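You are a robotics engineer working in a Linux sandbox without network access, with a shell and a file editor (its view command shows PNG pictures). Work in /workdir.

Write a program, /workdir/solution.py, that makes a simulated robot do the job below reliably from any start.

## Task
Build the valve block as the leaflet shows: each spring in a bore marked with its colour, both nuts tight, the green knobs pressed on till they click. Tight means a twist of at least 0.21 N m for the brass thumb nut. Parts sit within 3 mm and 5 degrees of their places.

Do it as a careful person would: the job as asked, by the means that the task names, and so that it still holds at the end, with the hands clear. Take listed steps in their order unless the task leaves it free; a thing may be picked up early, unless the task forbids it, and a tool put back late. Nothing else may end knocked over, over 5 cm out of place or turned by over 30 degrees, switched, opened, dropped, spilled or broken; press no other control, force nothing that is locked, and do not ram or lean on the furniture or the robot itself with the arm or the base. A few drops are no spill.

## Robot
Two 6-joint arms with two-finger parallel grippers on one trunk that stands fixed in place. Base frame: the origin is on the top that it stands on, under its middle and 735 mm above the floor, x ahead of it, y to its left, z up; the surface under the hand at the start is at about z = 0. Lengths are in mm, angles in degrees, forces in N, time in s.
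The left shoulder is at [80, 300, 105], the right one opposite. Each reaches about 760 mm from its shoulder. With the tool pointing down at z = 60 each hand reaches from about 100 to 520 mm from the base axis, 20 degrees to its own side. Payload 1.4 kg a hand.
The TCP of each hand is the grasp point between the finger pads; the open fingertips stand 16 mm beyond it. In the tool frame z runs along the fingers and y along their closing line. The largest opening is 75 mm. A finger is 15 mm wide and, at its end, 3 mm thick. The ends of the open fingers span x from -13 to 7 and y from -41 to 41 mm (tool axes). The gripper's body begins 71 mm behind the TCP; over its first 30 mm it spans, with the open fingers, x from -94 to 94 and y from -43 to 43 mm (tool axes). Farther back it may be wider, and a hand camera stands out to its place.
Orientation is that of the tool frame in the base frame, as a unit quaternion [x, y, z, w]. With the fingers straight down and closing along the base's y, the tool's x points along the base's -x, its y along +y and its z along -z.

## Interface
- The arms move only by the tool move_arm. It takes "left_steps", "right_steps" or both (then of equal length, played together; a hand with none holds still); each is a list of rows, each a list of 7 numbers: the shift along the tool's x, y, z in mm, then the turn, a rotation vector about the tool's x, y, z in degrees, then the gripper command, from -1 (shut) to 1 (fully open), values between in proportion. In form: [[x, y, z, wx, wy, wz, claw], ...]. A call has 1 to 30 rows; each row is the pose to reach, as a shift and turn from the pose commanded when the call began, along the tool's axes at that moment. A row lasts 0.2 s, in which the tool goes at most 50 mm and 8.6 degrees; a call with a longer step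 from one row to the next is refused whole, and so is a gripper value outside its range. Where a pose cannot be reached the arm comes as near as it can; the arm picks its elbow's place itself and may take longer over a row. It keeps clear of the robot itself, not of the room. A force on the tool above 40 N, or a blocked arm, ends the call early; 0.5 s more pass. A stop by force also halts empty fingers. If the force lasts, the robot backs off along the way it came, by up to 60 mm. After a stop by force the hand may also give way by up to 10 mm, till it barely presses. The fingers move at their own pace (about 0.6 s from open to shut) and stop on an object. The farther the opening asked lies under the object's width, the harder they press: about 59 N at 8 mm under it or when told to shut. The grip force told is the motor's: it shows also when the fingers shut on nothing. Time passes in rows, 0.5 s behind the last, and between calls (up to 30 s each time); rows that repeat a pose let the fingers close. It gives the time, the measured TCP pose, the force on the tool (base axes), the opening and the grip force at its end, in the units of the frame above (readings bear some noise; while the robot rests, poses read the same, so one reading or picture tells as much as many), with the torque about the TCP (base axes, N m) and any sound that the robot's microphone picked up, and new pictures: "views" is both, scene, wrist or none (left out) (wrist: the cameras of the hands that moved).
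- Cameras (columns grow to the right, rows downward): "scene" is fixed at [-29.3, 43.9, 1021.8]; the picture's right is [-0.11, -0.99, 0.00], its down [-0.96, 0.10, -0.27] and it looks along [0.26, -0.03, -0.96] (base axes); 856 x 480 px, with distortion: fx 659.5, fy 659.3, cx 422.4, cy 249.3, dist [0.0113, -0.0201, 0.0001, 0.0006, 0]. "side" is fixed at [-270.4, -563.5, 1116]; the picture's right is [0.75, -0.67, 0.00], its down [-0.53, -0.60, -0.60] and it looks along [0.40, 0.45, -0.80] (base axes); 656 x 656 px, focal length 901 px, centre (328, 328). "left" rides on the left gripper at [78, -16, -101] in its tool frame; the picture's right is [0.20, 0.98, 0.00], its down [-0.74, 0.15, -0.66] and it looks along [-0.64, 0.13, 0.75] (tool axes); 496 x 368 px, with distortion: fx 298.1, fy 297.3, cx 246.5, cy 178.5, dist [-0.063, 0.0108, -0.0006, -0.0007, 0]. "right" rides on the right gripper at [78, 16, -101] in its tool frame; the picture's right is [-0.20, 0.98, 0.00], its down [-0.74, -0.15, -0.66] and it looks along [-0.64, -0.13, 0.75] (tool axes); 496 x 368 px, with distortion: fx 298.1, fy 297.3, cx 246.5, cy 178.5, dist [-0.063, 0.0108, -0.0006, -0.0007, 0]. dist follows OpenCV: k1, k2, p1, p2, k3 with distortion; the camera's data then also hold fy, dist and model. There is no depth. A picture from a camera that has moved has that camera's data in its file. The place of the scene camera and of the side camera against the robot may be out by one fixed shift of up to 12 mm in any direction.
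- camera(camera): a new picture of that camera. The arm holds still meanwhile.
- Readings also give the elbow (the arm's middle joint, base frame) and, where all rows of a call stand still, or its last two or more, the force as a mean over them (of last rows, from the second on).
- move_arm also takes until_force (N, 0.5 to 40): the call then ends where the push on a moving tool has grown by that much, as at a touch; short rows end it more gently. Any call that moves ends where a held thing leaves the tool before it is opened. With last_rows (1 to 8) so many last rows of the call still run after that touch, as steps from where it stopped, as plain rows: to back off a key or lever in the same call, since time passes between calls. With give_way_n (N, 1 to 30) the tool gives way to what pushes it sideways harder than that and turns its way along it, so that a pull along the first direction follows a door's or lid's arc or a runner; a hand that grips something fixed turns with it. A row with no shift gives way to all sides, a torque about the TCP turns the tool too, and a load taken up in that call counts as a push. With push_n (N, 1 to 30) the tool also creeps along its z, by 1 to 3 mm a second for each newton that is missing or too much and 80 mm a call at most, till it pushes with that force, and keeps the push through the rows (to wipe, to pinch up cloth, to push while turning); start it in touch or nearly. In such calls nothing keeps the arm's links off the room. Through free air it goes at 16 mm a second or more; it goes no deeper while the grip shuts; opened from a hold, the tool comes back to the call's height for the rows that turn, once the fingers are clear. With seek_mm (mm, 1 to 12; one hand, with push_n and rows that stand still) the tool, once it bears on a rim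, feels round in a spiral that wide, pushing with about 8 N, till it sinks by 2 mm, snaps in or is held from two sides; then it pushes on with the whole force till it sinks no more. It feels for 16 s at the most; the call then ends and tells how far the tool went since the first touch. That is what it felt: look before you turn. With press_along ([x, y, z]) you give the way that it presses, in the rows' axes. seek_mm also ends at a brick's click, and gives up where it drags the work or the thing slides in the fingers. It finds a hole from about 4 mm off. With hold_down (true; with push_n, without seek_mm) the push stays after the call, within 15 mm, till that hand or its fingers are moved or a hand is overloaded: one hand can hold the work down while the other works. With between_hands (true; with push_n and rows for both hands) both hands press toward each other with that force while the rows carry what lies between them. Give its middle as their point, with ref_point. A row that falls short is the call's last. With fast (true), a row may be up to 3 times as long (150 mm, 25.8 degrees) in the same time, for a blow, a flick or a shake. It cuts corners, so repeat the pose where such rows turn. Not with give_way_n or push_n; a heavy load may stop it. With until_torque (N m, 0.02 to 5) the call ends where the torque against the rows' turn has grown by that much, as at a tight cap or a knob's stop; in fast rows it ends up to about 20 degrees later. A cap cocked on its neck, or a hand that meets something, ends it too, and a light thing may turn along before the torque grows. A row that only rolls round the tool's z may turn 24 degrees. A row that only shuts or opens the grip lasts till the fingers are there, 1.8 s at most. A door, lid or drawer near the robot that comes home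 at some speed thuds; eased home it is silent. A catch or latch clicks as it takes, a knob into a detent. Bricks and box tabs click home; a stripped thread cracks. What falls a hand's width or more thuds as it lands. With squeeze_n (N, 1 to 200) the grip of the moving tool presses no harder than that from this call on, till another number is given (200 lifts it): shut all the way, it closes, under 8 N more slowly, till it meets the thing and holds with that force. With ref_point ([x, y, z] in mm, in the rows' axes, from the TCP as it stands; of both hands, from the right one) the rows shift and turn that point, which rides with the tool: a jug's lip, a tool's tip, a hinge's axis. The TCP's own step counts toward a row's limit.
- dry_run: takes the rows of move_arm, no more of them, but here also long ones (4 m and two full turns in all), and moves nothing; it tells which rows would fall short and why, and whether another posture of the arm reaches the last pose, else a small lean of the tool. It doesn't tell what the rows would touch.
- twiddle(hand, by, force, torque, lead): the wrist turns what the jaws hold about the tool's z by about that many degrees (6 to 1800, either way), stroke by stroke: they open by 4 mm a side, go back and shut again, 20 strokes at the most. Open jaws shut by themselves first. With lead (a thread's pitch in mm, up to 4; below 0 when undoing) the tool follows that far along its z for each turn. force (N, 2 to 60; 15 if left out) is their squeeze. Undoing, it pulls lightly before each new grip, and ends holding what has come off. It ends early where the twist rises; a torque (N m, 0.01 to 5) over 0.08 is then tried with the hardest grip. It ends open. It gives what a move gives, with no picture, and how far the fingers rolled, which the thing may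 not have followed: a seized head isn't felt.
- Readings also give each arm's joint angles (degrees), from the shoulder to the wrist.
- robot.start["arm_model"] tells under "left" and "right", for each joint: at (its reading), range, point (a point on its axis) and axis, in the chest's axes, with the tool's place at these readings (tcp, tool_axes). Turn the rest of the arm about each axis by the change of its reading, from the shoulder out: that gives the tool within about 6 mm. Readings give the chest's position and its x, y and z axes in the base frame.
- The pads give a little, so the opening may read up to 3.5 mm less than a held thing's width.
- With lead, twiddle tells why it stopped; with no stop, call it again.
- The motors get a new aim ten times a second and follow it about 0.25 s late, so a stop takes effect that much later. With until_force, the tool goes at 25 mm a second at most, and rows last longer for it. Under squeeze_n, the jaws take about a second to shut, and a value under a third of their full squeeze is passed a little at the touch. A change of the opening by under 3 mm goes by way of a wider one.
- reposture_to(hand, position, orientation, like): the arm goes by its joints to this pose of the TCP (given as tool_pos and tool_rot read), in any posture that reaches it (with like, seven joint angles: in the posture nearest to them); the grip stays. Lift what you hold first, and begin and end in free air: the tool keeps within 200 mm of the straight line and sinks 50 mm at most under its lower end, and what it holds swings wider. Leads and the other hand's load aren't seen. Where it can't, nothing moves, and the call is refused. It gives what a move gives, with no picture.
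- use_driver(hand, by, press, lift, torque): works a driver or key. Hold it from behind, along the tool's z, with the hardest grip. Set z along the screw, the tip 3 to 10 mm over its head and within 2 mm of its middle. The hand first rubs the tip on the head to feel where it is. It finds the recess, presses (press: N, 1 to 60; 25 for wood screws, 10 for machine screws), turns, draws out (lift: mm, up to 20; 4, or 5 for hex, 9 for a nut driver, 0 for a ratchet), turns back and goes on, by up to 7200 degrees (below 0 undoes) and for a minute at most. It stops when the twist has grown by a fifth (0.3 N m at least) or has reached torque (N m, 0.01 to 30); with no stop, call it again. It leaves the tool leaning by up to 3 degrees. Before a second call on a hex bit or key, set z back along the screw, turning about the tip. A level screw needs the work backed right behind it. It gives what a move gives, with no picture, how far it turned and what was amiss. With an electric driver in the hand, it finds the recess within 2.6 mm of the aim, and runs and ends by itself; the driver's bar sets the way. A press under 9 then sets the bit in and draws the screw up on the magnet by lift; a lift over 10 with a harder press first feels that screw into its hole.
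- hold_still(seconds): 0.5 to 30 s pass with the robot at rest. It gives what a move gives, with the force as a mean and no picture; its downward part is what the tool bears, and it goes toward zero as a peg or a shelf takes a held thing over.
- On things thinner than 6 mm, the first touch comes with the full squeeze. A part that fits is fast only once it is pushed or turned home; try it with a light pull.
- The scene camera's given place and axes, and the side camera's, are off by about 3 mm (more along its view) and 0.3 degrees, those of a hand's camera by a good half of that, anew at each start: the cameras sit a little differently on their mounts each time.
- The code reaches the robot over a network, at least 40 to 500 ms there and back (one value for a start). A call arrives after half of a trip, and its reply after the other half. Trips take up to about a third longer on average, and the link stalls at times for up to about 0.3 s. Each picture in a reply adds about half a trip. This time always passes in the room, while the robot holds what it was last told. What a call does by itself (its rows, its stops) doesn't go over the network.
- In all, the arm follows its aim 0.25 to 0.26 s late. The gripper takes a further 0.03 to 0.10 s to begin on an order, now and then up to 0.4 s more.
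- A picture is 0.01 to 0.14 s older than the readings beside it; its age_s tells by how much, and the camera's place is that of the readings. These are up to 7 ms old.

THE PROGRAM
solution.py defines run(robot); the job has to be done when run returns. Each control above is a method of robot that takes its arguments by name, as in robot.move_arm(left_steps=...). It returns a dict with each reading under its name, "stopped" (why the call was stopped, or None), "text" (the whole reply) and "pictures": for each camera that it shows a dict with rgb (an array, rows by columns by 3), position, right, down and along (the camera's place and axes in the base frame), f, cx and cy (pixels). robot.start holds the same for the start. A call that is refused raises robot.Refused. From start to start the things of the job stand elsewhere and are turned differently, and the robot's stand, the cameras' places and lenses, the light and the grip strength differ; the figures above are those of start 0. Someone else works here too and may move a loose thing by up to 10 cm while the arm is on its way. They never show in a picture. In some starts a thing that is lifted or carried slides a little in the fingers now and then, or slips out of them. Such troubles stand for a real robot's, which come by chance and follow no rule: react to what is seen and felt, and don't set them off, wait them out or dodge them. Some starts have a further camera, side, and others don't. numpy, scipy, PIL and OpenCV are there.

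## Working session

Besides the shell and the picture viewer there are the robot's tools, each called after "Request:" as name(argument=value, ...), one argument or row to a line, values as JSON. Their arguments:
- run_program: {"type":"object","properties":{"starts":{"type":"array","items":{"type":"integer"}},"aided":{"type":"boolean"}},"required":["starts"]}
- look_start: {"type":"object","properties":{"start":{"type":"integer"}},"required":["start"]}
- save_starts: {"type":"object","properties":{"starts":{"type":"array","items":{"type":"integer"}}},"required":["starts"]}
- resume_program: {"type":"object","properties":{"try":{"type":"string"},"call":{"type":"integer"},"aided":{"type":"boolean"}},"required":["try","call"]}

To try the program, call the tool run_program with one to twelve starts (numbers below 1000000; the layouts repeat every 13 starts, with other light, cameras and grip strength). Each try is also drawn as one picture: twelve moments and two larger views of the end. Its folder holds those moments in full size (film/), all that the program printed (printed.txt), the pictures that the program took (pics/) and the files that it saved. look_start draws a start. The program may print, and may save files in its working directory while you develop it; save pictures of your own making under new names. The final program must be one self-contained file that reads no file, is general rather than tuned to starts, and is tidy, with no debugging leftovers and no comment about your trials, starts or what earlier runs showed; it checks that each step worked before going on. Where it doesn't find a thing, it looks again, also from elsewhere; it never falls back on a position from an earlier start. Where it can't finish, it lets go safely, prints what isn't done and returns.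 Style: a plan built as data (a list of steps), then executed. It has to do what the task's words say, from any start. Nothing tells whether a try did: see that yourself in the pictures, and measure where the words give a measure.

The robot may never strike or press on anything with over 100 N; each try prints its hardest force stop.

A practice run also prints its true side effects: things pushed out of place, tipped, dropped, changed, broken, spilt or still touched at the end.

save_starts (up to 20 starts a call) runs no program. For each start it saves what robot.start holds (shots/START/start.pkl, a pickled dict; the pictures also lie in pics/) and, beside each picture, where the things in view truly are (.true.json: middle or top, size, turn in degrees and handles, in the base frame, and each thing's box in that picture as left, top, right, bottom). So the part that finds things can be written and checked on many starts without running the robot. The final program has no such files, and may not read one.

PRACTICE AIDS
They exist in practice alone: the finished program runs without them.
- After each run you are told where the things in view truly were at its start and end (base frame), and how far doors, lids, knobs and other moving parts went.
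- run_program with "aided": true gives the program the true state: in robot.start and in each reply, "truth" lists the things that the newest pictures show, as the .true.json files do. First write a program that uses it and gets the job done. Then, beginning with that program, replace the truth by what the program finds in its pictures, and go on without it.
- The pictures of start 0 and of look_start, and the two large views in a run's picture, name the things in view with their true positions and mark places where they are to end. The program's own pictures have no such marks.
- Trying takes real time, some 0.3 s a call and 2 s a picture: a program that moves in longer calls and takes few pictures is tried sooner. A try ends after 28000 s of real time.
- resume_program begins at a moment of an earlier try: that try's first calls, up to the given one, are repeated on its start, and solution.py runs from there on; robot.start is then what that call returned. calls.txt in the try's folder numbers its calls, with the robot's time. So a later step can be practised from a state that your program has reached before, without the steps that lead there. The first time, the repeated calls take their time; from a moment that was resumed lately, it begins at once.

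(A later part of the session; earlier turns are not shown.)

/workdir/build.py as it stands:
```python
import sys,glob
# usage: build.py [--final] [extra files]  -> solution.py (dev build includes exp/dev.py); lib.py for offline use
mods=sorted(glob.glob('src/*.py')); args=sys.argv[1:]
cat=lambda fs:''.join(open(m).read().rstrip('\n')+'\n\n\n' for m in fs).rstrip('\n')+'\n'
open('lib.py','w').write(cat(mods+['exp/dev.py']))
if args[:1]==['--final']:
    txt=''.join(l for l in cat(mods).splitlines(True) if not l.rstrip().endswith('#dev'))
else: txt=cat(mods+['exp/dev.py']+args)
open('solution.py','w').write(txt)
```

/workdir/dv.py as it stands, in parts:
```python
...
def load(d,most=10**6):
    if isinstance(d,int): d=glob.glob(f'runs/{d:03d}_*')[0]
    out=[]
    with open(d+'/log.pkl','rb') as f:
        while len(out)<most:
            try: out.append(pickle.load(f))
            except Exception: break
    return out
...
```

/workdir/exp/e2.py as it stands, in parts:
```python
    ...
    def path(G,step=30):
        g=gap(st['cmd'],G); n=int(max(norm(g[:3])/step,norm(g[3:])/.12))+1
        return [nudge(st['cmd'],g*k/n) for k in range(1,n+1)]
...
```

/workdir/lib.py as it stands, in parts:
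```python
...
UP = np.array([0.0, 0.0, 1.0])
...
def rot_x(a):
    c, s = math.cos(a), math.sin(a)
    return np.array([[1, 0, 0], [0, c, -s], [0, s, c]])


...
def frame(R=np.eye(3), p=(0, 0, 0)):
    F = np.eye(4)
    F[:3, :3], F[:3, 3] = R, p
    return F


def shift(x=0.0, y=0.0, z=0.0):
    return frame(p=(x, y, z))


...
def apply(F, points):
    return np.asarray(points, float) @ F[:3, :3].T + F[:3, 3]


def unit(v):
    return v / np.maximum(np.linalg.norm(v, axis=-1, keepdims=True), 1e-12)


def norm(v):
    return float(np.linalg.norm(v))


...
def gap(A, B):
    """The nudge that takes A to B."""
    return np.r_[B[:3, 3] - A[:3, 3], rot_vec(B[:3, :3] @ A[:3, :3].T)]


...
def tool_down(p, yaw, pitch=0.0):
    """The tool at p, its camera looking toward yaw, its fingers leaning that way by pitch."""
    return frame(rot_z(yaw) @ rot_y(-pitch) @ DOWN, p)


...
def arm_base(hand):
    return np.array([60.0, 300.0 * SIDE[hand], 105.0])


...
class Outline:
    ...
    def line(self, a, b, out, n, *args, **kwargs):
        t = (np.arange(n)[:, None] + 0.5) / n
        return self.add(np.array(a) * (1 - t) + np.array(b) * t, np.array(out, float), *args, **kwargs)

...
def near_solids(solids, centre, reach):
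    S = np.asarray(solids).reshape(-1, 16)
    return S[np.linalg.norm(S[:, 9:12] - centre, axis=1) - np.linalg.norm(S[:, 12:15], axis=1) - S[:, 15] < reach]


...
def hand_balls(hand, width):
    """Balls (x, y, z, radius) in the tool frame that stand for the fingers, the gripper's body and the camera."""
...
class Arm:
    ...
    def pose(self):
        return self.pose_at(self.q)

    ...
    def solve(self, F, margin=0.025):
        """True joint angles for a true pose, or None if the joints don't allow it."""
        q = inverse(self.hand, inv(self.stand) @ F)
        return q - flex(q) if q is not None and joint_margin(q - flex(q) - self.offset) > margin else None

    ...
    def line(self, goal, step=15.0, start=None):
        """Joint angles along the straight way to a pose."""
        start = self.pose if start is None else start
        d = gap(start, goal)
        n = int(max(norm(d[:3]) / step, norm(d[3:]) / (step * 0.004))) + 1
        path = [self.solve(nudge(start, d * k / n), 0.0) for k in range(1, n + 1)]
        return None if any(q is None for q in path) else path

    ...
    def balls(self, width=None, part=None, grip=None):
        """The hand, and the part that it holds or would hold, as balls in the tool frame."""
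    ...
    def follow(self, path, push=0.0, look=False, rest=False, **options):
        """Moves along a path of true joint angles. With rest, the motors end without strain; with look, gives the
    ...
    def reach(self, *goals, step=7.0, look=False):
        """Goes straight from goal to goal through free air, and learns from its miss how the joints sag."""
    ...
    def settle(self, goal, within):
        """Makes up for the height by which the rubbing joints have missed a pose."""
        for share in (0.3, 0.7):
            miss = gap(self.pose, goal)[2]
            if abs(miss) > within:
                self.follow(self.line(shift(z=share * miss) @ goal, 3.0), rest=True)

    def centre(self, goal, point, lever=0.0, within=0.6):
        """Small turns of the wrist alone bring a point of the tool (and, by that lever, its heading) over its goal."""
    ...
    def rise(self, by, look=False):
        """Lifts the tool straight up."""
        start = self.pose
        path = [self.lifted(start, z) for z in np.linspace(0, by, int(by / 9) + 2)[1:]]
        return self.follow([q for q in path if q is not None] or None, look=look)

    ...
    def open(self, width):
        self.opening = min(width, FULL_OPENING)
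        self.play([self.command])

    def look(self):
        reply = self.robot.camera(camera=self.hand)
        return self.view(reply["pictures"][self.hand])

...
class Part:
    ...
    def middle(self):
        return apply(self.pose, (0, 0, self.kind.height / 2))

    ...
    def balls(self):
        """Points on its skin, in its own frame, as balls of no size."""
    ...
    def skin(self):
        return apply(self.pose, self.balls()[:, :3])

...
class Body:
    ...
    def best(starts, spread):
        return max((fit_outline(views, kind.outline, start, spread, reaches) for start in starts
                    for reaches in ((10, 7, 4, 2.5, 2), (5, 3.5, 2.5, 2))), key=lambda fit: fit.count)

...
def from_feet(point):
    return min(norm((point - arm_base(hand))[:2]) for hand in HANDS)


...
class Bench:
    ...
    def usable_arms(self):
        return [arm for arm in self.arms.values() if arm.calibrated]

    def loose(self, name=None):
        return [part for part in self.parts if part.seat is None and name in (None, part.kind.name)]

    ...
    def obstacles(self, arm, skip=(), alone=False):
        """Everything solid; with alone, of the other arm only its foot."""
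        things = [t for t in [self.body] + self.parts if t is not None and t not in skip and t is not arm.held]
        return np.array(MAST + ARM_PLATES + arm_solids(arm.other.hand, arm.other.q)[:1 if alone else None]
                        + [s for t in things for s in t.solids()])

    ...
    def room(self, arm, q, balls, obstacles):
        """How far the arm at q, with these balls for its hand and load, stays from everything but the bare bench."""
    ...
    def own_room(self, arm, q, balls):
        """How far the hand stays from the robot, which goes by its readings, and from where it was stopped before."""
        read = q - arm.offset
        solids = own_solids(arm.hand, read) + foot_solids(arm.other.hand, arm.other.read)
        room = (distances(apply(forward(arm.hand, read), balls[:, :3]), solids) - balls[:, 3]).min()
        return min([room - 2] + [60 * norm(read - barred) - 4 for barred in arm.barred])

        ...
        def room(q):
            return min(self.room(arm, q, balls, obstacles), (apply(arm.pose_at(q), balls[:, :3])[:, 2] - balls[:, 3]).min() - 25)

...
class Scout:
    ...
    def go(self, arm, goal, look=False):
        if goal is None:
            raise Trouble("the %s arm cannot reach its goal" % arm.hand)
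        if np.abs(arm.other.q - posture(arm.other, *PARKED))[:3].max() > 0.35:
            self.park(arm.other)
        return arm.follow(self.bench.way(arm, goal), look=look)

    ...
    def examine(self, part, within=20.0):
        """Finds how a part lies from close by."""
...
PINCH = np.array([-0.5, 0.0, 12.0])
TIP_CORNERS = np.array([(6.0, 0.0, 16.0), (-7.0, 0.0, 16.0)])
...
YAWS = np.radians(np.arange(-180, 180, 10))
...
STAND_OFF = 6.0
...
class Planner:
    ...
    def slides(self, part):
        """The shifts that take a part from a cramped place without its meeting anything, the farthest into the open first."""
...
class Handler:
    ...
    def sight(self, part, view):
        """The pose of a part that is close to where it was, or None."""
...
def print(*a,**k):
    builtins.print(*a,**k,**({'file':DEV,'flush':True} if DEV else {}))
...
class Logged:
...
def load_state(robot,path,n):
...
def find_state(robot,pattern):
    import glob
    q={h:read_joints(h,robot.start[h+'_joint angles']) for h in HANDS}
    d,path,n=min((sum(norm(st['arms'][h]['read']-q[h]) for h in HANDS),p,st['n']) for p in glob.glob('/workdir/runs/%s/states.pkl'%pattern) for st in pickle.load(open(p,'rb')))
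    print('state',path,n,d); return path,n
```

```bash
cd /workdir; cat > /tmp/a.py <<'E'
import sys; sys.path.insert(0,'/workdir')
from dv import *
import time
for s,name,at in ((66,'knob',(72,-418)),(70,'nut',(140,-316)),(77,'nut',(122,376))):
    st=pickle.load(open(f'runs/029_start{s}/states.pkl','rb'))
    n=[x['n'] for x in st if x['to_do'] and x['to_do'][0][1]=='nut'][0]
    job=load_state(None,f'runs/029_start{s}/states.pkl',n); b=job.bench
    part=min(b.loose(name),key=lambda p:norm(p.pose[:2,3]-at)); t=time.time()
    ways=job.planner.slides(part); print(s,name,[(int(np.degrees(np.arctan2(w[1],w[0]))),int(norm(w)+.5)) for w in ways])
    arm=b.arms['right' if at[1]<0 else 'left']; balls=hand_balls(arm.hand,.9*part.kind.radius); res=[]
    for ang in range(-180,180,15):
        way=45*np.array([np.cos(np.radians(ang)),np.sin(np.radians(ang)),0])
        behind = part.middle * (1, 1, 0) - unit(way) * (((part.middle - part.skin()) @ unit(way)).max() + STAND_OFF)
        during=near_solids(b.obstacles(arm,[part],alone=True),behind,500); best=(-99,)
        for pitch, roll in itertools.product(np.radians([0, -16, 12, -32,25,-45]), np.radians([0, 11, -11, 22, -22, 33, -33,44,-44])):
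            R = tool_down(behind, math.atan2(-way[1], -way[0]), pitch)[:3, :3] @ rot_x(roll)
            tool = frame(R, behind - R @ TIP_CORNERS[0]); tool[2, 3] += 3.0 - apply(tool, balls[:, :3])[:, 2].min()
            Q=[arm.solve(shift(*by) @ tool, 0.04) for by in (25 * UP, 0 * UP, way / 2, way)]
            if all(q is not None for q in Q):
                r=[b.room(arm,q,balls,during) for q in Q]; o=[b.own_room(arm,q,balls) for q in Q]
                if min(r)>best[0]: best=(min(r),int(np.degrees(pitch)),int(np.degrees(roll)),np.array(r),np.array(o))
        print('  ',ang,best)
E
python3 /tmp/a.py
```

```text
66 knob [(-127, 55), (-112, 55), (-97, 55), (-82, 55), (-67, 55), (-52, 55), (-142, 75), (-127, 75), (-112, 75), (-97, 75), (-82, 75), (-67, 75), (-52, 75), (-37, 75), (-22, 75), (-7, 75), (-97, 35), (-82, 35), (-37, 55), (-142, 55), (-112, 35), (-67, 35), (-157, 75), (-127, 35), (-52, 35), (-22, 55), (-142, 35), (-37, 35), (-157, 55), (-172, 75), (-7, 55), (-22, 35), (-157, 35), (-172, 55), (-7, 35), (-172, 35)]
   -180 (0.9996458296430433, -16, -22, array([1.01, 1.1 , 1.08, 1.  ]), array([1.01, 1.1 , 1.08, 1.  ]))
   -165 (-5.833404078385854, -45, -22, array([-5.83, -1.  , -1.  , -1.  ]), array([-5.83, -5.79, -3.24, -4.24]))
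   -150 (-2.8743022447407824, -45, -33, array([-2.87, -1.  , -1.  , -1.  ]), array([ -1.26, -11.74,  -5.58,  -3.73]))
   -135 (-7.053394780642002, -45, -33, array([-7.05, -1.  , -1.  , -1.  ]), array([ -4.65, -17.19, -10.49,  -7.23]))
   -120 (-2.237143947534955, -45, -44, array([-2.24, -1.  , -1.  , -1.  ]), array([  2.98, -14.85, -11.59,  -6.04]))
   -105 (-7.505092896980619, -45, -44, array([-7.51, -1.  , -1.  , -1.  ]), array([ -7.51, -19.43, -12.73,  -6.02]))
   -90 (-26.646184454231573, -32, -44, array([-26.65,  -1.  ,  -1.  ,  -1.  ]), array([-26.65, -30.65, -23.61, -19.41]))
   -75 (-40.364178354305196, -45, -44, array([-40.36,  -1.  ,  -1.  ,  -1.  ]), array([-40.36, -54.28, -52.35, -48.88]))
   -60 (-29.90350866274275, 0, 33, array([-24.12, -29.9 , -19.04,  -2.37]), array([-24.12, -29.9 , -19.04,  -2.37]))
   -45 (-24.865618753495937, 0, 22, array([-23.06, -24.87, -15.79,  -2.79]), array([-23.06, -24.87, -15.79,  -2.79]))
   -30 (-18.249844669262473, 12, 33, array([-17.12, -18.25,  -6.55,   5.11]), array([-17.12, -18.25,  -6.55,   5.11]))
   -15 (-10.927590201716725, 12, 22, array([-10.93, -10.84,  -4.47,   1.82]), array([-10.93, -10.84,  -4.47,   1.82]))
   0 (-2.2825762345758562, 25, 33, array([-2.28, -2.18, -1.98, -1.83]), array([-2.28, -2.18, -1.98, -1.83]))
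   15 (-1.5080481612068297, -32, 33, array([-1.51, -1.  , -1.  , -1.  ]), array([ -1.51,  -1.39,  -7.14, -12.86]))
   30 (-1.0, -32, 33, array([ 5.12, -1.  , -1.  , -1.  ]), array([  5.12,   5.25,  -5.98, -17.19]))
   45 (-1.0, -32, 33, array([11.08, -1.  , -1.  , -1.  ]), array([ 11.08,  11.22,  -4.71, -20.62]))
   60 (-1.0, -32, 33, array([17.52, -1.  , -1.  , -1.  ]), array([ 17.52,  17.66,  -1.87, -21.38]))
   75 (-1.0, -32, 33, array([20.97, -1.  , -1.  , -1.  ]), array([ 20.97,  21.1 ,  -0.68, -22.45]))
   90 (-1.0, -32, 33, array([10.08, -1.  , -1.  , -1.  ]), array([ 20.28,  20.4 ,  -2.14, -24.67]))
   105 (-1.0, -32, 33, array([ 4.2, -1. , -1. , -1. ]), array([ 19.88,  19.98,  -1.77, -23.51]))
   120 (-1.0, -32, 33, array([ 5.25, -1.  , -1.  , -1.  ]), array([  6.97,   9.76,  -7.08, -23.88]))
   135 (-1.0, -32, -33, array([12.46, -1.  , -1.  , -1.  ]), array([ 12.46,  12.6 ,  -3.39, -19.39]))
   150 (-1.0, -32, -33, array([ 9.33, -1.  , -1.  , -1.  ]), array([  9.33,   9.46,  -1.82, -13.11]))
   165 (-1.0, -32, -33, array([ 5.3, -1. , -1. , -1. ]), array([ 5.3 ,  5.41, -0.39, -6.2 ]))
70 nut [(-67, 75), (-52, 75), (-52, 55), (-82, 75), (-67, 55), (-97, 75), (-82, 55), (-52, 35), (-67, 35), (-97, 55), (-82, 35), (-112, 75), (-97, 35), (97, 75), (-112, 55), (-112, 35), (97, 55), (-127, 75), (97, 35), (-127, 55), (-127, 35), (112, 75), (112, 35), (112, 55), (-142, 35)]
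   -180 (-1.0, -32, -33, array([-0.47, -1.  , -1.  , -1.  ]), array([ 10.78,  12.59,   4.18, -16.01]))
   -165 (-1.0885983511047401, -32, -44, array([-1.09, -1.  , -1.  , -1.  ]), array([ 25.35,  27.4 ,   6.54, -12.52]))
   -150 (-6.305432887386068, 0, -33, array([-1.45, -4.49, -2.47, -6.31]), array([20.52, 23.38,  7.92, -6.31]))
   -135 (-4.800554236864091, 25, -33, array([-1.36, -4.8 , -0.87, -2.8 ]), array([ 7.34,  6.18,  2.71, -2.8 ]))
   -120 (-5.306242776110569, 25, -33, array([-1.2 , -5.13, -5.31,  4.18]), array([12.62, 12.5 ,  7.49,  4.18]))
   -105 (-4.59650101834044, 12, -33, array([ 0.61, -3.39, -4.6 ,  4.38]), array([15.22, 15.61, 11.77, 11.91]))
   -90 (-1.0, -45, -11, array([-0.76, -1.  , -1.  , -1.  ]), array([ 8.44,  6.36, -1.35, -6.8 ]))
   -75 (-1.0, -45, -11, array([-0.53, -1.  , -1.  , -1.  ]), array([ -0.53, -13.59, -19.81, -24.7 ]))
   -60 (-1.0, -32, -33, array([ 0.76, -1.  , -1.  , -1.  ]), array([  0.76, -12.78, -14.94, -12.17]))
   -45 (-6.60435251038033, -32, -44, array([-6.6, -1. , -1. , -1. ]), array([ -6.6 , -11.65, -15.34, -15.58]))
   -30 (-17.09236779672485, -45, -44, array([-17.09,  -1.  ,  -1.  ,  -1.  ]), array([-17.09, -20.9 , -27.07, -30.9 ]))
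   -15 (-30.455644056923468, -16, -44, array([-30.2 , -30.46, -27.02, -28.94]), array([-30.2 , -30.46, -27.02, -28.94]))
   0 (-35.81805880821888, 0, 44, array([-35.82, -34.94, -27.14, -24.2 ]), array([-35.82, -34.94, -27.14, -24.2 ]))
   15 (-27.37276823340526, 0, 44, array([-27.37, -25.18, -13.16,  -8.63]), array([-27.37, -25.18, -13.16,  -8.63]))
   30 (-16.593644580606416, 12, 33, array([-16.59, -16.5 , -11.07,  -5.63]), array([-16.59, -16.5 , -11.07,  -5.63]))
   45 (-9.53319404905627, 0, 44, array([-9.18, -9.53, -3.39, -4.27]), array([-9.18, -9.53, -3.39,  9.96]))
   60 (-4.869728662880332, 0, 33, array([-1.73, -2.13,  0.1 , -4.87]), array([-1.73, -2.13,  0.1 ,  7.62]))
   75 (-1.0, -32, 33, array([ 1.12, -1.  , -1.  , -1.  ]), array([ 1.12,  0.77, -3.29, -0.69]))
   90 (-1.0, -32, 33, array([ 9.24, -1.  , -1.  , -1.  ]), array([ 9.24,  8.91, -1.07, -3.3 ]))
   105 (-1.0, -32, 33, array([ 8., -1., -1., -1.]), array([18.05, 17.72,  2.57, -7.02]))
   120 (-1.0, -32, 33, array([ 8., -1., -1., -1.]), array([25.64, 25.3 ,  6.54, -9.05]))
   135 (-1.0, -45, 0, array([ 8., -1., -1., -1.]), array([ 10.53,  11.98,  -0.17, -17.55]))
   150 (-1.0, -45, 0, array([ 6.84, -1.  , -1.  , -1.  ]), array([  9.86,  11.89,  -1.96, -15.87]))
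   165 (-1.0, -32, -33, array([ 0.97, -1.  , -1.  , -1.  ]), array([  0.97,   2.44,  -8.81, -16.28]))
77 nut [(22, 55), (52, 75), (7, 55), (37, 55), (-7, 55), (52, 55), (37, 75), (-22, 55), (7, 35), (22, 35), (22, 75), (-22, 75), (-7, 35), (37, 35), (7, 75), (-7, 75), (52, 35), (-22, 35), (-37, 55), (-37, 75), (-37, 35), (-52, 55), (-52, 35), (-67, 75), (-67, 35), (-67, 55), (-82, 35), (-82, 55), (-97, 35), (-82, 75), (-112, 35), (-127, 35), (-97, 55), (-97, 75), (-112, 55), (-127, 55), (-112, 75), (-127, 75)]
   -180 (-5.688903445921403, 12, 22, array([20.79, 16.25, -1.39, -5.69]), array([24.91, 22.26,  8.72, -3.8 ]))
   -165 (-4.512167140944291, 12, 33, array([18.96, 13.3 , -2.84, -4.51]), array([31.26, 29.02, 11.91, -4.49]))
   -150 (-5.617678160413726, -16, 33, array([18.28,  1.55, -2.9 , -5.62]), array([24.73, 26.21, 12.76, -4.34]))
   -135 (-1.0, -32, 33, array([15.52, -1.  , -1.  , -1.  ]), array([15.52, 18.67,  7.19, -5.88]))
   -120 (-1.0, -32, 33, array([ 6.67, -1.  , -1.  , -1.  ]), array([  6.67,   8.97,  -5.59, -20.3 ]))
   -105 (0.17555859694091858, -16, -11, array([12.03,  8.03,  0.18,  0.42]), array([20.06, 19.77, 13.28,  5.06]))
   -90 (-0.6236502372336803, 12, -33, array([ 6.27,  2.27, -0.62,  2.55]), array([11.38, 11.18, 10.26,  5.94]))
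   -75 (-1.0, -45, 0, array([ 2.81, -1.  , -1.  , -1.  ]), array([12.69,  5.5 ,  2.38, -1.49]))
   -60 (-1.0, -45, 0, array([-0.87, -1.  , -1.  , -1.  ]), array([-0.87, -4.82, -7.13, -9.13]))
   -45 (-1.0, -45, 11, array([-0.35, -1.  , -1.  , -1.  ]), array([  0.39, -17.67, -21.39, -27.85]))
   -30 (-1.0, -32, -33, array([-0.07, -1.  , -1.  , -1.  ]), array([  1.83, -13.38,  -7.19,  -1.82]))
   -15 (-1.8543948359409617, -45, -22, array([-1.85, -1.  , -1.  , -1.  ]), array([  6.38, -12.14, -11.44, -17.72]))
   0 (-3.9758598837328236, -32, -33, array([-3.98, -1.  , -1.  , -1.  ]), array([ -3.98, -19.03, -12.9 , -18.58]))
   15 (-14.772531384135036, -32, -33, array([-14.77,  -1.  ,  -1.  ,  -1.  ]), array([-14.77, -21.76, -23.5 , -29.38]))
   30 (-23.702050259817057, -16, -44, array([-20.13, -23.7 , -21.24, -17.8 ]), array([-20.13, -23.7 , -21.24, -17.8 ]))
   45 (-27.2564517736664, -32, 44, array([-27.26,  -1.  ,  -1.  ,  -1.  ]), array([-27.26, -38.57, -36.52, -35.19]))
   60 (-17.91646400236666, -32, 44, array([-17.92,  -1.  ,  -1.  ,  -1.  ]), array([-17.92, -14.65, -15.19, -14.04]))
   75 (-11.40820925180437, -32, 33, array([-11.41,  -1.  ,  -1.  ,  -1.  ]), array([-11.41,  -7.99,  -8.28,  -6.95]))
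   90 (-1.0, -32, 33, array([ 7.64, -1.  , -1.  , -1.  ]), array([ 7.64, 14.93, 14.15, 13.79]))
   105 (-1.0, -45, 11, array([ 9.33, -1.  , -1.  , -1.  ]), array([ 9.33,  7.62,  1.85, -0.91]))
   120 (-1.0, -45, 0, array([ 6.54, -1.  , -1.  , -1.  ]), array([14.04, 10.13,  2.46, -2.15]))
   135 (-1.0, -45, -22, array([ 3.6, -1. , -1. , -1. ]), array([  3.6 ,   0.89,  -4.77, -16.23]))
   150 (-2.877980261374316, 0, 11, array([18.  ,  8.22,  5.04, -2.88]), array([18.19, 15.01,  5.04, -1.24]))
   165 (-4.122734021322906, 0, 22, array([12.18,  1.31,  4.6 , -4.12]), array([34.83, 36.06, 20.64,  0.38]))
```

```bash
cd /workdir; grep -E -A3 'pick (nut|knob) .*\[ *(1[34][0-9]\.[0-9]* +-3[01][0-9]|[67][0-9]\.[0-9]* +-41[0-9]|12[0-9]\.[0-9]* +(37|-2[45])[0-9])' runs/0{21,22,23,26,27,28,29}*/printed.txt | grep -v -e ' grip ' | cut -c1-200; for s in 1 5; do python3 - <<E
import json,glob
for f in glob.glob('/workdir/shots/$s/pics/*.true.json'):
    for t in json.load(open(f))['things']:
        if 'nut' in t['name'] or 'knob' in t['name']: print($s,f[-22:],t['name'],t.get('middle'))
E
done
```

```text
runs/022_start40/printed.txt:  pick knob right merit 0.20 score 0.87 [  70. -416.    0.] tilt 16 yaw -110 gape 40 call 523
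runs/022_start40/printed.txt-press on the knob: the right arm was stopped: out of reach
runs/022_start40/printed.txt-## TROUBLE call 525 knob 57.0: the right arm was stopped: out of reach
runs/022_start40/printed.txt-body [ 259.19 -100.7    50.  ] 89.93 ['red', 'blue', 'blue', 'red'] call 573
--
runs/022_start40/printed.txt:  pick knob right merit 0.20 score 0.87 [  70. -416.    0.] tilt 16 yaw -110 gape 40 call 573
runs/022_start40/printed.txt-press on the knob: the right arm was stopped: out of reach
runs/022_start40/printed.txt-## TROUBLE call 575 knob 57.0: the right arm was stopped: out of reach
runs/022_start40/printed.txt-body [ 259.19 -100.7    50.  ] 89.93 ['red', 'blue', 'blue', 'red'] call 623
--
runs/022_start40/printed.txt:  pick knob right merit 0.20 score 0.87 [  70. -416.    0.] tilt 16 yaw -110 gape 40 call 623
runs/022_start40/printed.txt-press on the knob: the right arm was stopped: out of reach
runs/022_start40/printed.txt-## TROUBLE call 625 knob 57.0: the right arm was stopped: out of reach
runs/022_start40/printed.txt-body [ 259.19 -100.7    50.  ] 89.93 ['red', 'blue', 'blue', 'red'] call 673
--
runs/022_start40/printed.txt:  pick knob right merit 0.20 score 0.87 [  70. -416.    0.] tilt 16 yaw -110 gape 40 call 673
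runs/022_start40/printed.txt-press on the knob: the right arm was stopped: out of reach
runs/022_start40/printed.txt-## TROUBLE call 675 knob 57.0: the right arm was stopped: out of reach
runs/022_start40/printed.txt-Stopped: could not press on the knob. Not done: press on the knob.
--
runs/022_start48/printed.txt:  pick knob left merit 0.45 score 0.95 [ 128. -250.    0.] tilt 45 yaw -120 gape 40 call 729
runs/022_start48/printed.txt-press on the knob: the left arm was stopped: out of reach
runs/022_start48/printed.txt-## TROUBLE call 733 knob 57.0: the left arm was stopped: out of reach
runs/022_start48/printed.txt-body [259.47   0.17  50.  ] -90.07 ['red', 'blue', 'blue', 'red'] call 782
--
runs/022_start48/printed.txt:  pick knob left merit 0.45 score 0.96 [ 128. -250.    0.] tilt 45 yaw -120 gape 40 call 782
runs/022_start48/printed.txt-press on the knob: the left arm was stopped: out of reach
runs/022_start48/printed.txt-## TROUBLE call 785 knob 57.0: the left arm was stopped: out of reach
runs/022_start48/printed.txt-body [259.47   0.17  50.  ] -90.07 ['red', 'blue', 'blue', 'red'] call 834
--
runs/022_start48/printed.txt:  pick knob left merit 0.45 score 0.96 [ 128. -248.    0.] tilt 45 yaw -120 gape 40 call 834
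runs/022_start48/printed.txt-press on the knob: the left arm was stopped: out of reach
runs/022_start48/printed.txt-## TROUBLE call 837 knob 57.0: the left arm was stopped: out of reach
runs/022_start48/printed.txt-body [259.47   0.17  50.  ] -90.07 ['red', 'blue', 'blue', 'red'] call 886
--
runs/022_start48/printed.txt:  pick knob left merit 0.45 score 0.96 [ 128. -250.    0.] tilt 45 yaw -120 gape 40 call 886
runs/022_start48/printed.txt-press on the knob: the left arm was stopped: out of reach
runs/022_start48/printed.txt-## TROUBLE call 889 knob 57.0: the left arm was stopped: out of reach
runs/022_start48/printed.txt-Stopped: could not press on the knob. Not done: press on the knob.
--
runs/022_start50/printed.txt:  pick nut right merit 0.21 score 0.80 [ 144. -306.    0.] tilt 16 yaw -60 gape 45 call 377
runs/022_start50/printed.txt-## stopped stopped in row 12 (right hand): the arm was blocked (arm near the robot's body); the commanded pose is now the measured one call 380
runs/022_start50/printed.txt-screw on the nut: the right arm was stopped: stopped in row 12 (right hand): the arm was blocked (arm near the robot's body); the commanded pose is now the measured one
runs/022_start50/printed.txt-## TROUBLE call 381 nut 100.0: the right arm was stopped: stopped in row 12 (right hand): the arm was blocked (arm near the robot's body); the commanded pose is now the me
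--
runs/022_start50/printed.txt:  pick nut right merit 0.72 score 0.65 [ 142. -308.    0.] tilt 8 yaw -50 gape 45 call 429
runs/022_start50/printed.txt-## stopped stopped in row 13 (right hand): the arm was blocked (arm near the robot's body); the commanded pose is now the measured one call 430
runs/022_start50/printed.txt-screw on the nut: the right arm was stopped: stopped in row 13 (right hand): the arm was blocked (arm near the robot's body); the commanded pose is now the measured one
runs/022_start50/printed.txt-## TROUBLE call 431 nut 100.0: the right arm was stopped: stopped in row 13 (right hand): the arm was blocked (arm near the robot's body); the commanded pose is now the me
--
runs/022_start50/printed.txt:  pick nut right merit 0.98 score 0.64 [ 146. -306.    0.] tilt 8 yaw -50 gape 45 call 479
runs/022_start50/printed.txt-## stopped stopped in row 14 (right hand): the arm was blocked (arm near the robot's body); the commanded pose is now the measured one call 480
runs/022_start50/printed.txt-screw on the nut: the right arm was stopped: stopped in row 14 (right hand): the arm was blocked (arm near the robot's body); the commanded pose is now the measured one
runs/022_start50/printed.txt-## TROUBLE call 481 nut 100.0: the right arm was stopped: stopped in row 14 (right hand): the arm was blocked (arm near the robot's body); the commanded pose is now the me
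--
runs/022_start50/printed.txt:  pick nut right merit 0.31 score 0.82 [ 146. -306.    0.] tilt 8 yaw -60 gape 45 call 529
runs/022_start50/printed.txt-## stopped stopped in row 14 (right hand): the arm was blocked (arm near the robot's body); the commanded pose is now the measured one call 530
runs/022_start50/printed.txt-screw on the nut: the right arm was stopped: stopped in row 14 (right hand): the arm was blocked (arm near the robot's body); the commanded pose is now the measured one
runs/022_start50/printed.txt-## TROUBLE call 531 nut 100.0: the right arm was stopped: stopped in row 14 (right hand): the arm was blocked (arm near the robot's body); the commanded pose is now the me
--
runs/022_start51/printed.txt:  pick nut left merit 0.91 score 0.69 [122. 376.   0.] tilt 0 yaw -20 gape 45 call 346
runs/022_start51/printed.txt-## REFUSED reposture_to it found no way there; nothing moved
runs/022_start51/printed.txt-screw on the nut: the left arm was stopped: out of reach
runs/022_start51/printed.txt-## TROUBLE call 348 nut 100.0: the left arm was stopped: out of reach
--
runs/022_start51/printed.txt:  pick nut left merit 0.85 score 0.82 [120. 378.   0.] tilt 0 yaw -20 gape 45 call 396
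runs/022_start51/printed.txt-## stopped stopped in row 26 (left hand): the arm was blocked (arm near the robot's body); the commanded pose is now the measured one call 397
runs/022_start51/printed.txt-## REFUSED reposture_to it found no way there; nothing moved
runs/022_start51/printed.txt-screw on the nut: the left arm was stopped: stopped in row 26 (left hand): the arm was blocked (arm near the robot's body); the commanded pose is now the measured one
--
runs/029_start74/printed.txt:  pick knob right merit 0.20 score 0.97 [ 126. -248.    0.] tilt 25 yaw 10 gape 40 call 626
runs/029_start74/printed.txt-  sight knob 0.81 42 [ 1.94 -0.6   0.17] [-0.   -0.01 -0.  ]
runs/029_start74/printed.txt-  width 20.8 49.5 [ 0.3  -0.45  0.52]
--
runs/029_start76/printed.txt:  pick nut right merit 0.08 score 0.66 [ 148. -300.    0.] tilt 25 yaw -50 gape 36 call 404
runs/029_start76/printed.txt-  sight nut 0.98 54 [-0.55  2.02  0.  ] [-0.02 -0.01  0.  ]
runs/029_start76/printed.txt-  width 26.5 32.0 [0.02 0.58 0.17]
--
runs/029_start77/printed.txt:  pick nut left merit 0.16 score 0.74 [122. 376.   0.] tilt 16 yaw 0 gape 45 call 381
runs/029_start77/printed.txt-  sight nut 0.93 51 [-3.27 -1.4   0.27] [-0.01 -0.    0.  ]
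runs/029_start77/printed.txt-  width 26.6 36.6 [-0.24 -0.32 -1.1 ]
1 ics/000_side.true.json spool knob None
1 ics/000_side.true.json spool knob None
1 cs/000_scene.true.json spool knob None
1 cs/000_scene.true.json spool knob None
1 cs/000_right.true.json spool knob None
1 cs/000_right.true.json spool knob None
1 ics/000_left.true.json spool knob None
1 ics/000_left.true.json spool knob None
5 ics/000_side.true.json spool knob None
5 ics/000_side.true.json spool knob None
5 cs/000_scene.true.json spool knob None
5 cs/000_scene.true.json spool knob None
5 cs/000_right.true.json spool knob None
5 cs/000_right.true.json spool knob None
5 ics/000_left.true.json spool knob None
5 ics/000_left.true.json spool knob None
```

View /workdir/runs/029_start70/film.png

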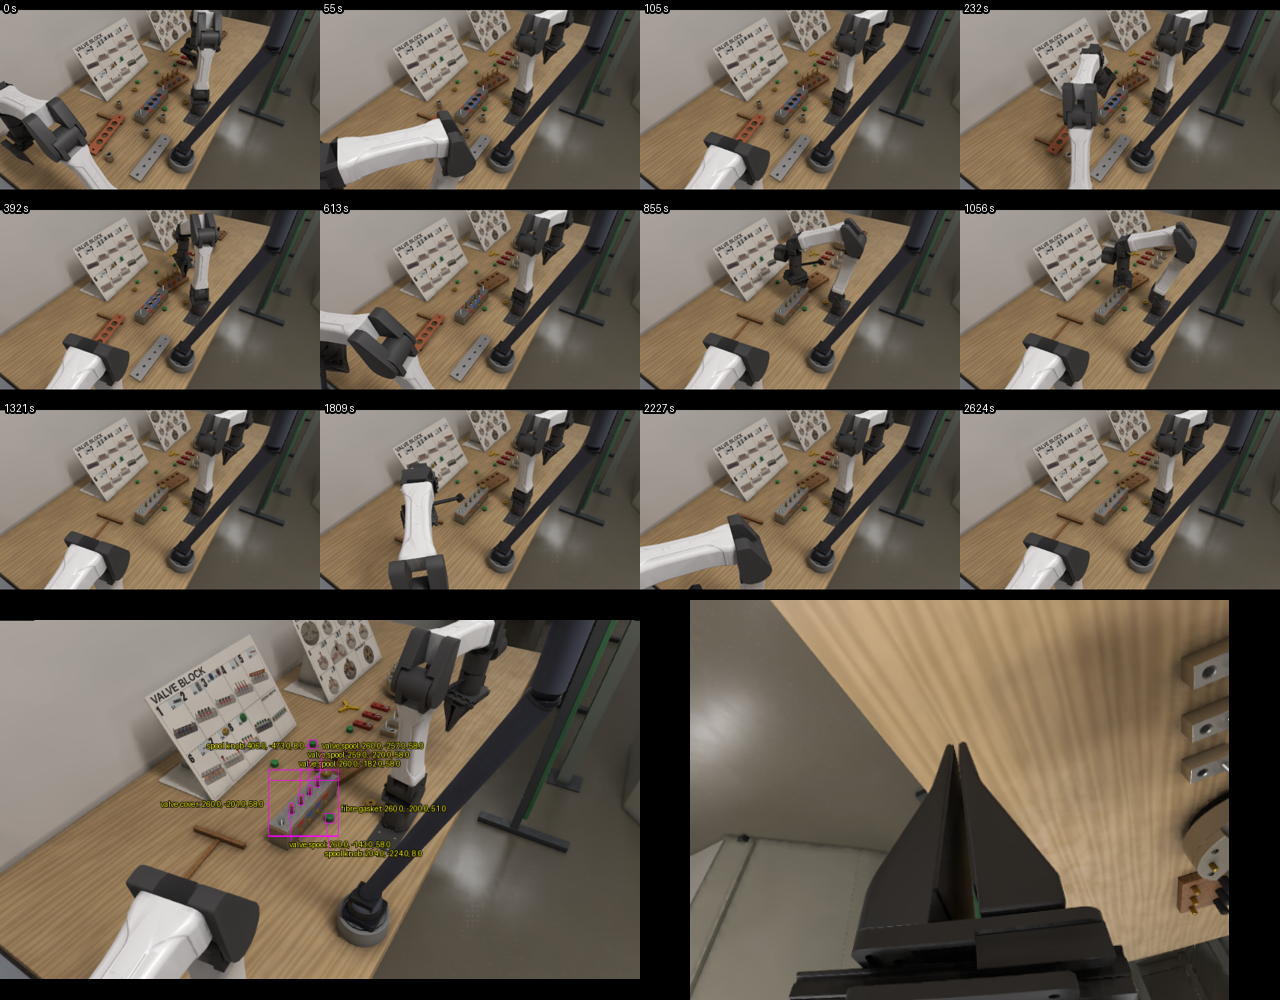

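```bash
cd /workdir; cat > /tmp/a.py <<'E'
import sys; sys.path.insert(0,'/workdir')
from dv import *
import time
for s,name,at in ((66,'knob',(72,-418)),(70,'nut',(140,-316)),(76,'nut',(148,-300)),(77,'nut',(122,376))):
    st=pickle.load(open(f'runs/029_start{s}/states.pkl','rb'))
    n=[x['n'] for x in st if x['to_do'] and x['to_do'][0][1]=='nut'][0]
    job=load_state(None,f'runs/029_start{s}/states.pkl',n); b=job.bench
    part=min(b.loose(name),key=lambda p:norm(p.pose[:2,3]-at)); t=time.time(); print(s,name,part.pose[:3,3])
    for arm in b.arms.values():
      if norm(part.middle-arm_base(arm.hand))>700: continue
      balls=hand_balls(arm.hand,part.kind.width+9); obs=near_solids(b.obstacles(arm,[part],alone=True),part.middle,500)
      for roll in (0,10,-10,20,-20,30,-30):
        res=[]
        for pitch,along,yaw in itertools.product(range(-42,61,6),(0,),range(-180,180,6)):
            R=tool_down((0,0,0),np.radians(yaw),np.radians(pitch))[:3,:3]@rot_x(np.radians(roll))
            tool=frame(R,part.pose[:3,3]-R@PINCH); tool[2,3]+=max(1.,part.kind.tips-12*abs(np.sin(np.radians(roll))))-apply(tool,balls[:,:3])[:,2].min()
            Q=[arm.solve(shift(z=z)@tool,.03) for z in (0,22)]
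            if all(q is not None for q in Q):
                r=[b.room(arm,q,balls,obs) for q in Q]; res.append((round(min(r),1),pitch,yaw,np.array(r),round(min(b.own_room(arm,q,balls) for q in Q),1)))
        res.sort(key=lambda r:-r[0]-100*(r[0]!=-1)); print('  ',arm.hand,roll,res[:2])
E
python3 /tmp/a.py
```

```text
66 knob [  70. -418.    0.]
   right 0 [(-3.3, -24, -90, array([-3.21, -3.3 ]), np.float64(-3.3)), (-3.6, -18, -96, array([-3.47, -3.56]), np.float64(-3.6))]
   right 10 [(-1.8, -18, -96, array([-1.75, -1.84]), np.float64(-1.8)), (-2.3, -24, -96, array([-2.17, -2.27]), np.float64(-2.3))]
   right -10 [(-4.2, -24, -90, array([-4.12, -4.21]), np.float64(-4.2)), (-4.6, -24, -84, array([-4.49, -4.58]), np.float64(-4.6))]
   right 20 [(-0.3, -12, -96, array([-0.23, -0.31]), np.float64(-0.3)), (-0.6, -6, -96, array([-0.5 , -0.58]), np.float64(-0.6))]
   right -20 [(-4.5, -24, -84, array([-4.45, -4.54]), np.float64(-4.5)), (-4.6, -18, -84, array([-4.5 , -4.58]), np.float64(-4.6))]
   right 30 [(-0.0, -6, -96, array([ 0.06, -0.01]), np.float64(-0.0)), (-0.7, -12, -96, array([-0.66, -0.74]), np.float64(-0.7))]
   right -30 [(-3.1, -42, 54, array([-1.  , -3.13]), np.float64(-21.1)), (-3.2, -42, 48, array([-1.  , -3.22]), np.float64(-20.1))]
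70 nut [ 140. -316.    0.]
   left 0 [(-7.0, 60, -126, array([-1.  , -7.03]), np.float64(-7.3)), (-7.1, 54, -126, array([-1.  , -7.05]), np.float64(-7.3))]
   left 10 [(-6.3, 60, -120, array([-1.  , -6.28]), np.float64(-6.5)), (-6.4, 54, -120, array([-1. , -6.4]), np.float64(-6.6))]
   left -10 [(-7.7, 60, -132, array([-1. , -7.7]), np.float64(-11.2)), (-9.5, 60, -138, array([-1.  , -9.52]), np.float64(-7.3))]
   left 20 [(-5.8, 54, -108, array([-1.  , -5.77]), np.float64(-6.0)), (-6.4, 48, -102, array([-6.45, -6.19]), np.float64(-6.4))]
   left -20 [(-11.0, 54, -144, array([ -1.  , -11.04]), np.float64(-19.0)), (-15.1, 54, -138, array([ -1.  , -15.06]), np.float64(-19.8))]
   left 30 [(-6.0, 54, -96, array([-1.  , -6.01]), np.float64(-6.3)), (-7.0, 48, -90, array([-7.03, -6.79]), np.float64(-7.0))]
   left -30 [(-17.2, 48, -156, array([ -1.  , -17.22]), np.float64(-17.2)), (-18.0, 48, -150, array([ -1.  , -17.95]), np.float64(-18.0))]
   right 0 [(-3.9, -42, -42, array([-1.  , -3.93]), np.float64(-4.2)), (-5.5, -42, -36, array([-1.  , -5.47]), np.float64(-5.6))]
   right 10 [(-2.2, -42, -36, array([-1.  , -2.22]), np.float64(2.8)), (-2.3, -42, -48, array([-1.  , -2.34]), np.float64(-2.0))]
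   right -10 [(-5.4, -18, 36, array([-5.42, -5.35]), np.float64(-5.3)), (-6.9, -42, 90, array([-1.  , -6.88]), np.float64(-8.0))]
   right 20 [(-1.2, -36, -48, array([-1.  , -1.24]), np.float64(1.9)), (-1.8, -42, -54, array([-1.  , -1.82]), np.float64(-1.2))]
   right -20 [(-2.5, -12, 12, array([-1.52, -2.52]), np.float64(-2.5)), (-3.5, -6, 12, array([-3.54, -3.46]), np.float64(-3.5))]
   right 30 [(-1.6, -42, -60, array([-1.  , -1.64]), np.float64(-1.6)), (-1.6, -36, -60, array([-1.  , -1.56]), np.float64(-0.7))]
   right -30 [(0.3, -12, 6, array([0.32, 0.5 ]), np.float64(1.3)), (-0.8, -18, 6, array([-0.8 ,  0.06]), np.float64(1.9))]
76 nut [ 148. -300.    0.]
   left 0 [(2.9, -36, 42, array([ 2.87, 11.13]), np.float64(10.8)), (-1.6, 54, -138, array([-1. , -1.6]), np.float64(10.6))]
   left 10 [(10.0, -30, 36, array([10.01, 10.33]), np.float64(10.0)), (8.0, -30, 30, array([ 7.97, 12.18]), np.float64(11.9))]
   left -10 [(-1.6, 60, -102, array([-1.  , -1.55]), np.float64(0.1)), (-3.6, 54, -144, array([-1.  , -3.65]), np.float64(9.6))]
   left 20 [(6.5, 48, -96, array([6.52, 6.82]), np.float64(6.5)), (6.2, 42, -96, array([6.2 , 6.49]), np.float64(6.2))]
   left -20 [(-1.2, 54, -132, array([-1.  , -1.18]), np.float64(4.6)), (-1.4, 42, -162, array([-1.43,  8.92]), np.float64(12.0))]
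   left 30 [(9.3, 12, -30, array([9.35, 9.59]), np.float64(9.3)), (8.8, 12, -24, array([ 8.82, 10.6 ]), np.float64(8.8))]
   left -30 [(8.6, 36, 174, array([ 8.64, 16.23]), np.float64(18.1)), (5.2, 36, -180, array([ 5.21, 14.13]), np.float64(16.0))]
   right 0 [(3.5, -24, -36, array([3.48, 6.88]), np.float64(3.6)), (3.0, -24, -48, array([3.79, 2.96]), np.float64(3.0))]
   right 10 [(9.7, -18, -30, array([9.74, 9.67]), np.float64(9.7)), (7.7, -24, -24, array([ 7.67, 10.24]), np.float64(7.7))]
   right -10 [(5.2, -30, 48, array([5.23, 5.62]), np.float64(5.2)), (5.2, -24, 48, array([5.25, 5.64]), np.float64(5.2))]
   right 20 [(14.1, -24, -18, array([14.08, 15.3 ]), np.float64(14.1)), (13.2, -18, -18, array([13.18, 13.3 ]), np.float64(13.2))]
   right -20 [(10.5, -30, 36, array([10.53, 10.91]), np.float64(10.5)), (10.2, -24, 36, array([10.17, 10.55]), np.float64(10.2))]
   right 30 [(16.6, -30, -18, array([17.16, 16.57]), np.float64(16.6)), (16.4, -18, -12, array([16.37, 16.47]), np.float64(16.4))]
   right -30 [(10.6, -24, 42, array([10.56, 10.94]), np.float64(10.6)), (10.1, -18, 42, array([10.05, 10.22]), np.float64(10.1))]
77 nut [122. 376.   0.]
   left 0 [(2.9, -12, 0, array([2.93, 3.47]), np.float64(3.5)), (1.1, -12, 6, array([1.13, 5.13]), np.float64(2.0))]
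   left 10 [(3.3, -6, -6, array([3.5 , 3.29]), np.float64(3.3)), (2.2, -6, 0, array([2.21, 3.56]), np.float64(4.7))]
   left -10 [(-1.4, -42, 84, array([-1.  , -1.36]), np.float64(7.6)), (-1.5, -42, -48, array([-1.  , -1.48]), np.float64(-1.5))]
   left 20 [(5.2, 0, -18, array([5.25, 6.77]), np.float64(7.7)), (5.1, 0, -12, array([5.14, 5.14]), np.float64(7.6))]
   left -20 [(1.8, 12, 144, array([2.02, 1.82]), np.float64(1.8)), (1.4, 12, 138, array([1.45, 1.43]), np.float64(1.4))]
   left 30 [(3.9, 0, -12, array([3.91, 3.91]), np.float64(14.6)), (2.8, 6, -48, array([2.83, 3.74]), np.float64(7.8))]
   left -30 [(0.4, 6, 162, array([0.36, 1.59]), np.float64(1.6)), (0.2, -6, 120, array([0.15, 1.03]), np.float64(4.4))]
   right 0 [(-19.1, 60, 120, array([ -1.  , -19.09]), np.float64(-19.1)), (-20.4, 54, 108, array([ -1.  , -20.44]), np.float64(-25.5))]
   right 10 [(-19.5, 60, 120, array([ -1.  , -19.46]), np.float64(-22.1)), (-20.0, 60, 132, array([ -1.  , -20.04]), np.float64(-20.2))]
   right -10 [(-17.8, 60, 108, array([ -1.  , -17.84]), np.float64(-20.0)), (-20.0, 60, 102, array([ -1.  , -19.96]), np.float64(-20.9))]
   right 20 [(-19.8, 54, 144, array([ -1.  , -19.76]), np.float64(-19.8)), (-20.4, 54, 138, array([ -1.  , -20.41]), np.float64(-23.3))]
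   right -20 [(-19.3, 54, 90, array([ -1.  , -19.33]), np.float64(-19.3)), (-19.5, 54, 84, array([ -1.  , -19.51]), np.float64(-21.3))]
   right 30 [(-24.0, 48, 156, array([ -1.  , -23.96]), np.float64(-27.0)), (-27.1, 48, 150, array([ -1.  , -27.11]), np.float64(-27.7))]
   right -30 [(-17.1, -30, -24, array([-17.14, -16.85]), np.float64(-17.1)), (-18.9, 54, 78, array([ -1. , -18.9]), np.float64(-18.9))]
```

```bash
cd /workdir; head -12 runs/029_start73/printed.txt | cut -c1-200; cat > exp/e23.py <<'E'


def run(robot):
    robot=Logged(robot); path,n=find_state(robot,'029_start73'); job=load_state(robot,path,n)
    b,H,sc=job.bench,job.handler,job.scout
    for name in ('knob','nut'):
        cands=[(min(norm(p.middle[:2]-o.middle[:2]) for o in b.parts if o is not p),p) for p in b.loose(name) if p.score>.7 and 220<from_feet(p.middle)<420]
        part=max(cands,key=lambda c:c[0])[1]; arm=min(b.usable_arms(),key=lambda a:norm(arm_base(a.hand)-part.middle))
        sc.examine(part); sign=1
        for tag,pitch,roll,width,off,push in (('A',0,0,0,0,1.5),('B',0,22,0,0,1.5),('B-',0,22,0,-5,1.5),('C',0,22,24,0,1.5),('D',-25,0,0,0,1.5),('D-',-25,0,0,-5,1.5),('A4',0,0,0,0,4.),('D+',-25,0,0,4,1.5)):
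          try:
            balls=hand_balls(arm.hand,width); obs=b.obstacles(arm,[part],alone=True); best=(-9,)
            for yaw in YAWS:
                R=tool_down((0,0,0),yaw,np.radians(pitch))[:3,:3]@rot_x(np.radians(roll))
                d=-unit(R[:,2]*(1,1,0)) if pitch or roll else R[:,0]
                tips=np.array([(x,s*(width/2+y),16) for x in (6,-7) for s in (1,-1) for y in (0,3)],float)
                if width: tips=tips[tips[:,1]*R[2,1]>0]
                c=np.average(tips,0,np.exp(-3*tips@R[2]))
                top=apply(part.pose,(0,0,part.kind.height))+off*d
                tool=frame(R,top-R@c); Q=[arm.solve(shift(*by)@tool,.06) for by in (0*UP,20*d,20*UP)]
                if all(q is not None for q in Q):
                    m=min(min(b.room(arm,q,balls,obs) for q in Q),10)+(d@unit((part.middle-arm_base(arm.hand))*(1,1,0)))*3*sign
                    if m>best[0]: best=(m,tool,d)
            m,tool,d=best; arm.opening=float(width); sign=-sign
            pose=H.sight(part,sc.go(arm,arm.solve(shift(z=18)@tool),look=True))
            if pose is not None: tool=shift(*(pose-part.pose)[:2,3])@tool; part.pose=pose
            arm.reach(shift(z=4)@tool,step=4.); arm.settle(shift(z=4)@tool,1.5); arm.centre(shift(z=4)@tool,PINCH)
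            arm.follow(arm.line(tool,2.),push=push); g0=gap(tool,arm.pose)[:3]; f0=arm.reply[arm.hand+'_ft_force']
            arm.follow(arm.line(shift(*10*d)@tool,2.),push=push); arm.look(); g1=gap(tool,arm.pose)[:3]
            arm.follow(arm.line(shift(*20*d)@tool,2.),push=push); arm.look(); g2=gap(tool,arm.pose)[:3]
            v=arm.rise(20,look=True); before=part.pose
            fits=[]
            for k in (0,10,20):
                part.pose=shift(*k*d)@before; p=H.sight(part,v)
                if p is not None: fits.append(p)
            part.pose=fits[0] if fits else before
            if not fits: sc.examine(part,40.)
            builtins.print(name,tag,'call',robot.n,'touch %.1f %.1f'%(g0@d,g0[2]),'f',f0[2],'mid %.1f %.1f'%(g1@d,g1[2]),'end %.1f %.1f'%(g2@d,g2[2]),'MOVED',[round(float((p-before)[:3,3]@d),1) for p in fits or [part.pose]])
          except Exception as e: builtins.print(tag,'ERR',e)
E
python3 build.py exp/e23.py; python3 - <<'E'
import pickle
print([s['n'] for s in pickle.load(open('/workdir/runs/029_start73/states.pkl','rb'))][:3])
E
```

```text
body [260.34  -0.45  50.  ] -90.15 ['red', 'blue', 'blue', 'red'] call 70
  left True [-0.31 -0.03 -0.14 -0.73  1.69  0.77] [-2.14 -2.92 -1.66] [-0.28 -0.88 -0.  ]
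  right True [ 0.02  0.68 -0.14  1.48 -0.17  0.92] [ 8.24  1.13 -4.41] [ 0.11 -1.39 -0.  ]
  liner (494,316,0 0.94) (182,328,0 0.91) (272,232,0 0.90) (224,276,0 0.87) (216,-454,0 0.41) (216,-568,0 0.38)
  red spring (324,-288,20 0.97) (330,-210,20 0.95)
  blue spring (326,-250,20 0.97) (332,-168,20 0.87)
  spool (380,-214,5 0.93) (378,-254,5 0.92) (384,-174,5 0.92) (376,-292,5 0.91) (402,-512,0 0.21) (474,-364,0 0.18) (420,-488,0 0.16) (440,-526,0 0.15)
  gasket (335,188,13 1.00)
  cover (448,25,9 1.00)
  nut (290,-358,0 0.86) (486,-370,0 0.83)
  knob (112,-96,0 0.98) (376,-400,0 0.98) (480,-290,0 0.97) (412,-78,0 0.97)
## stock 6 2 2 8 1 1 2 4
[70, 82, 92]
```

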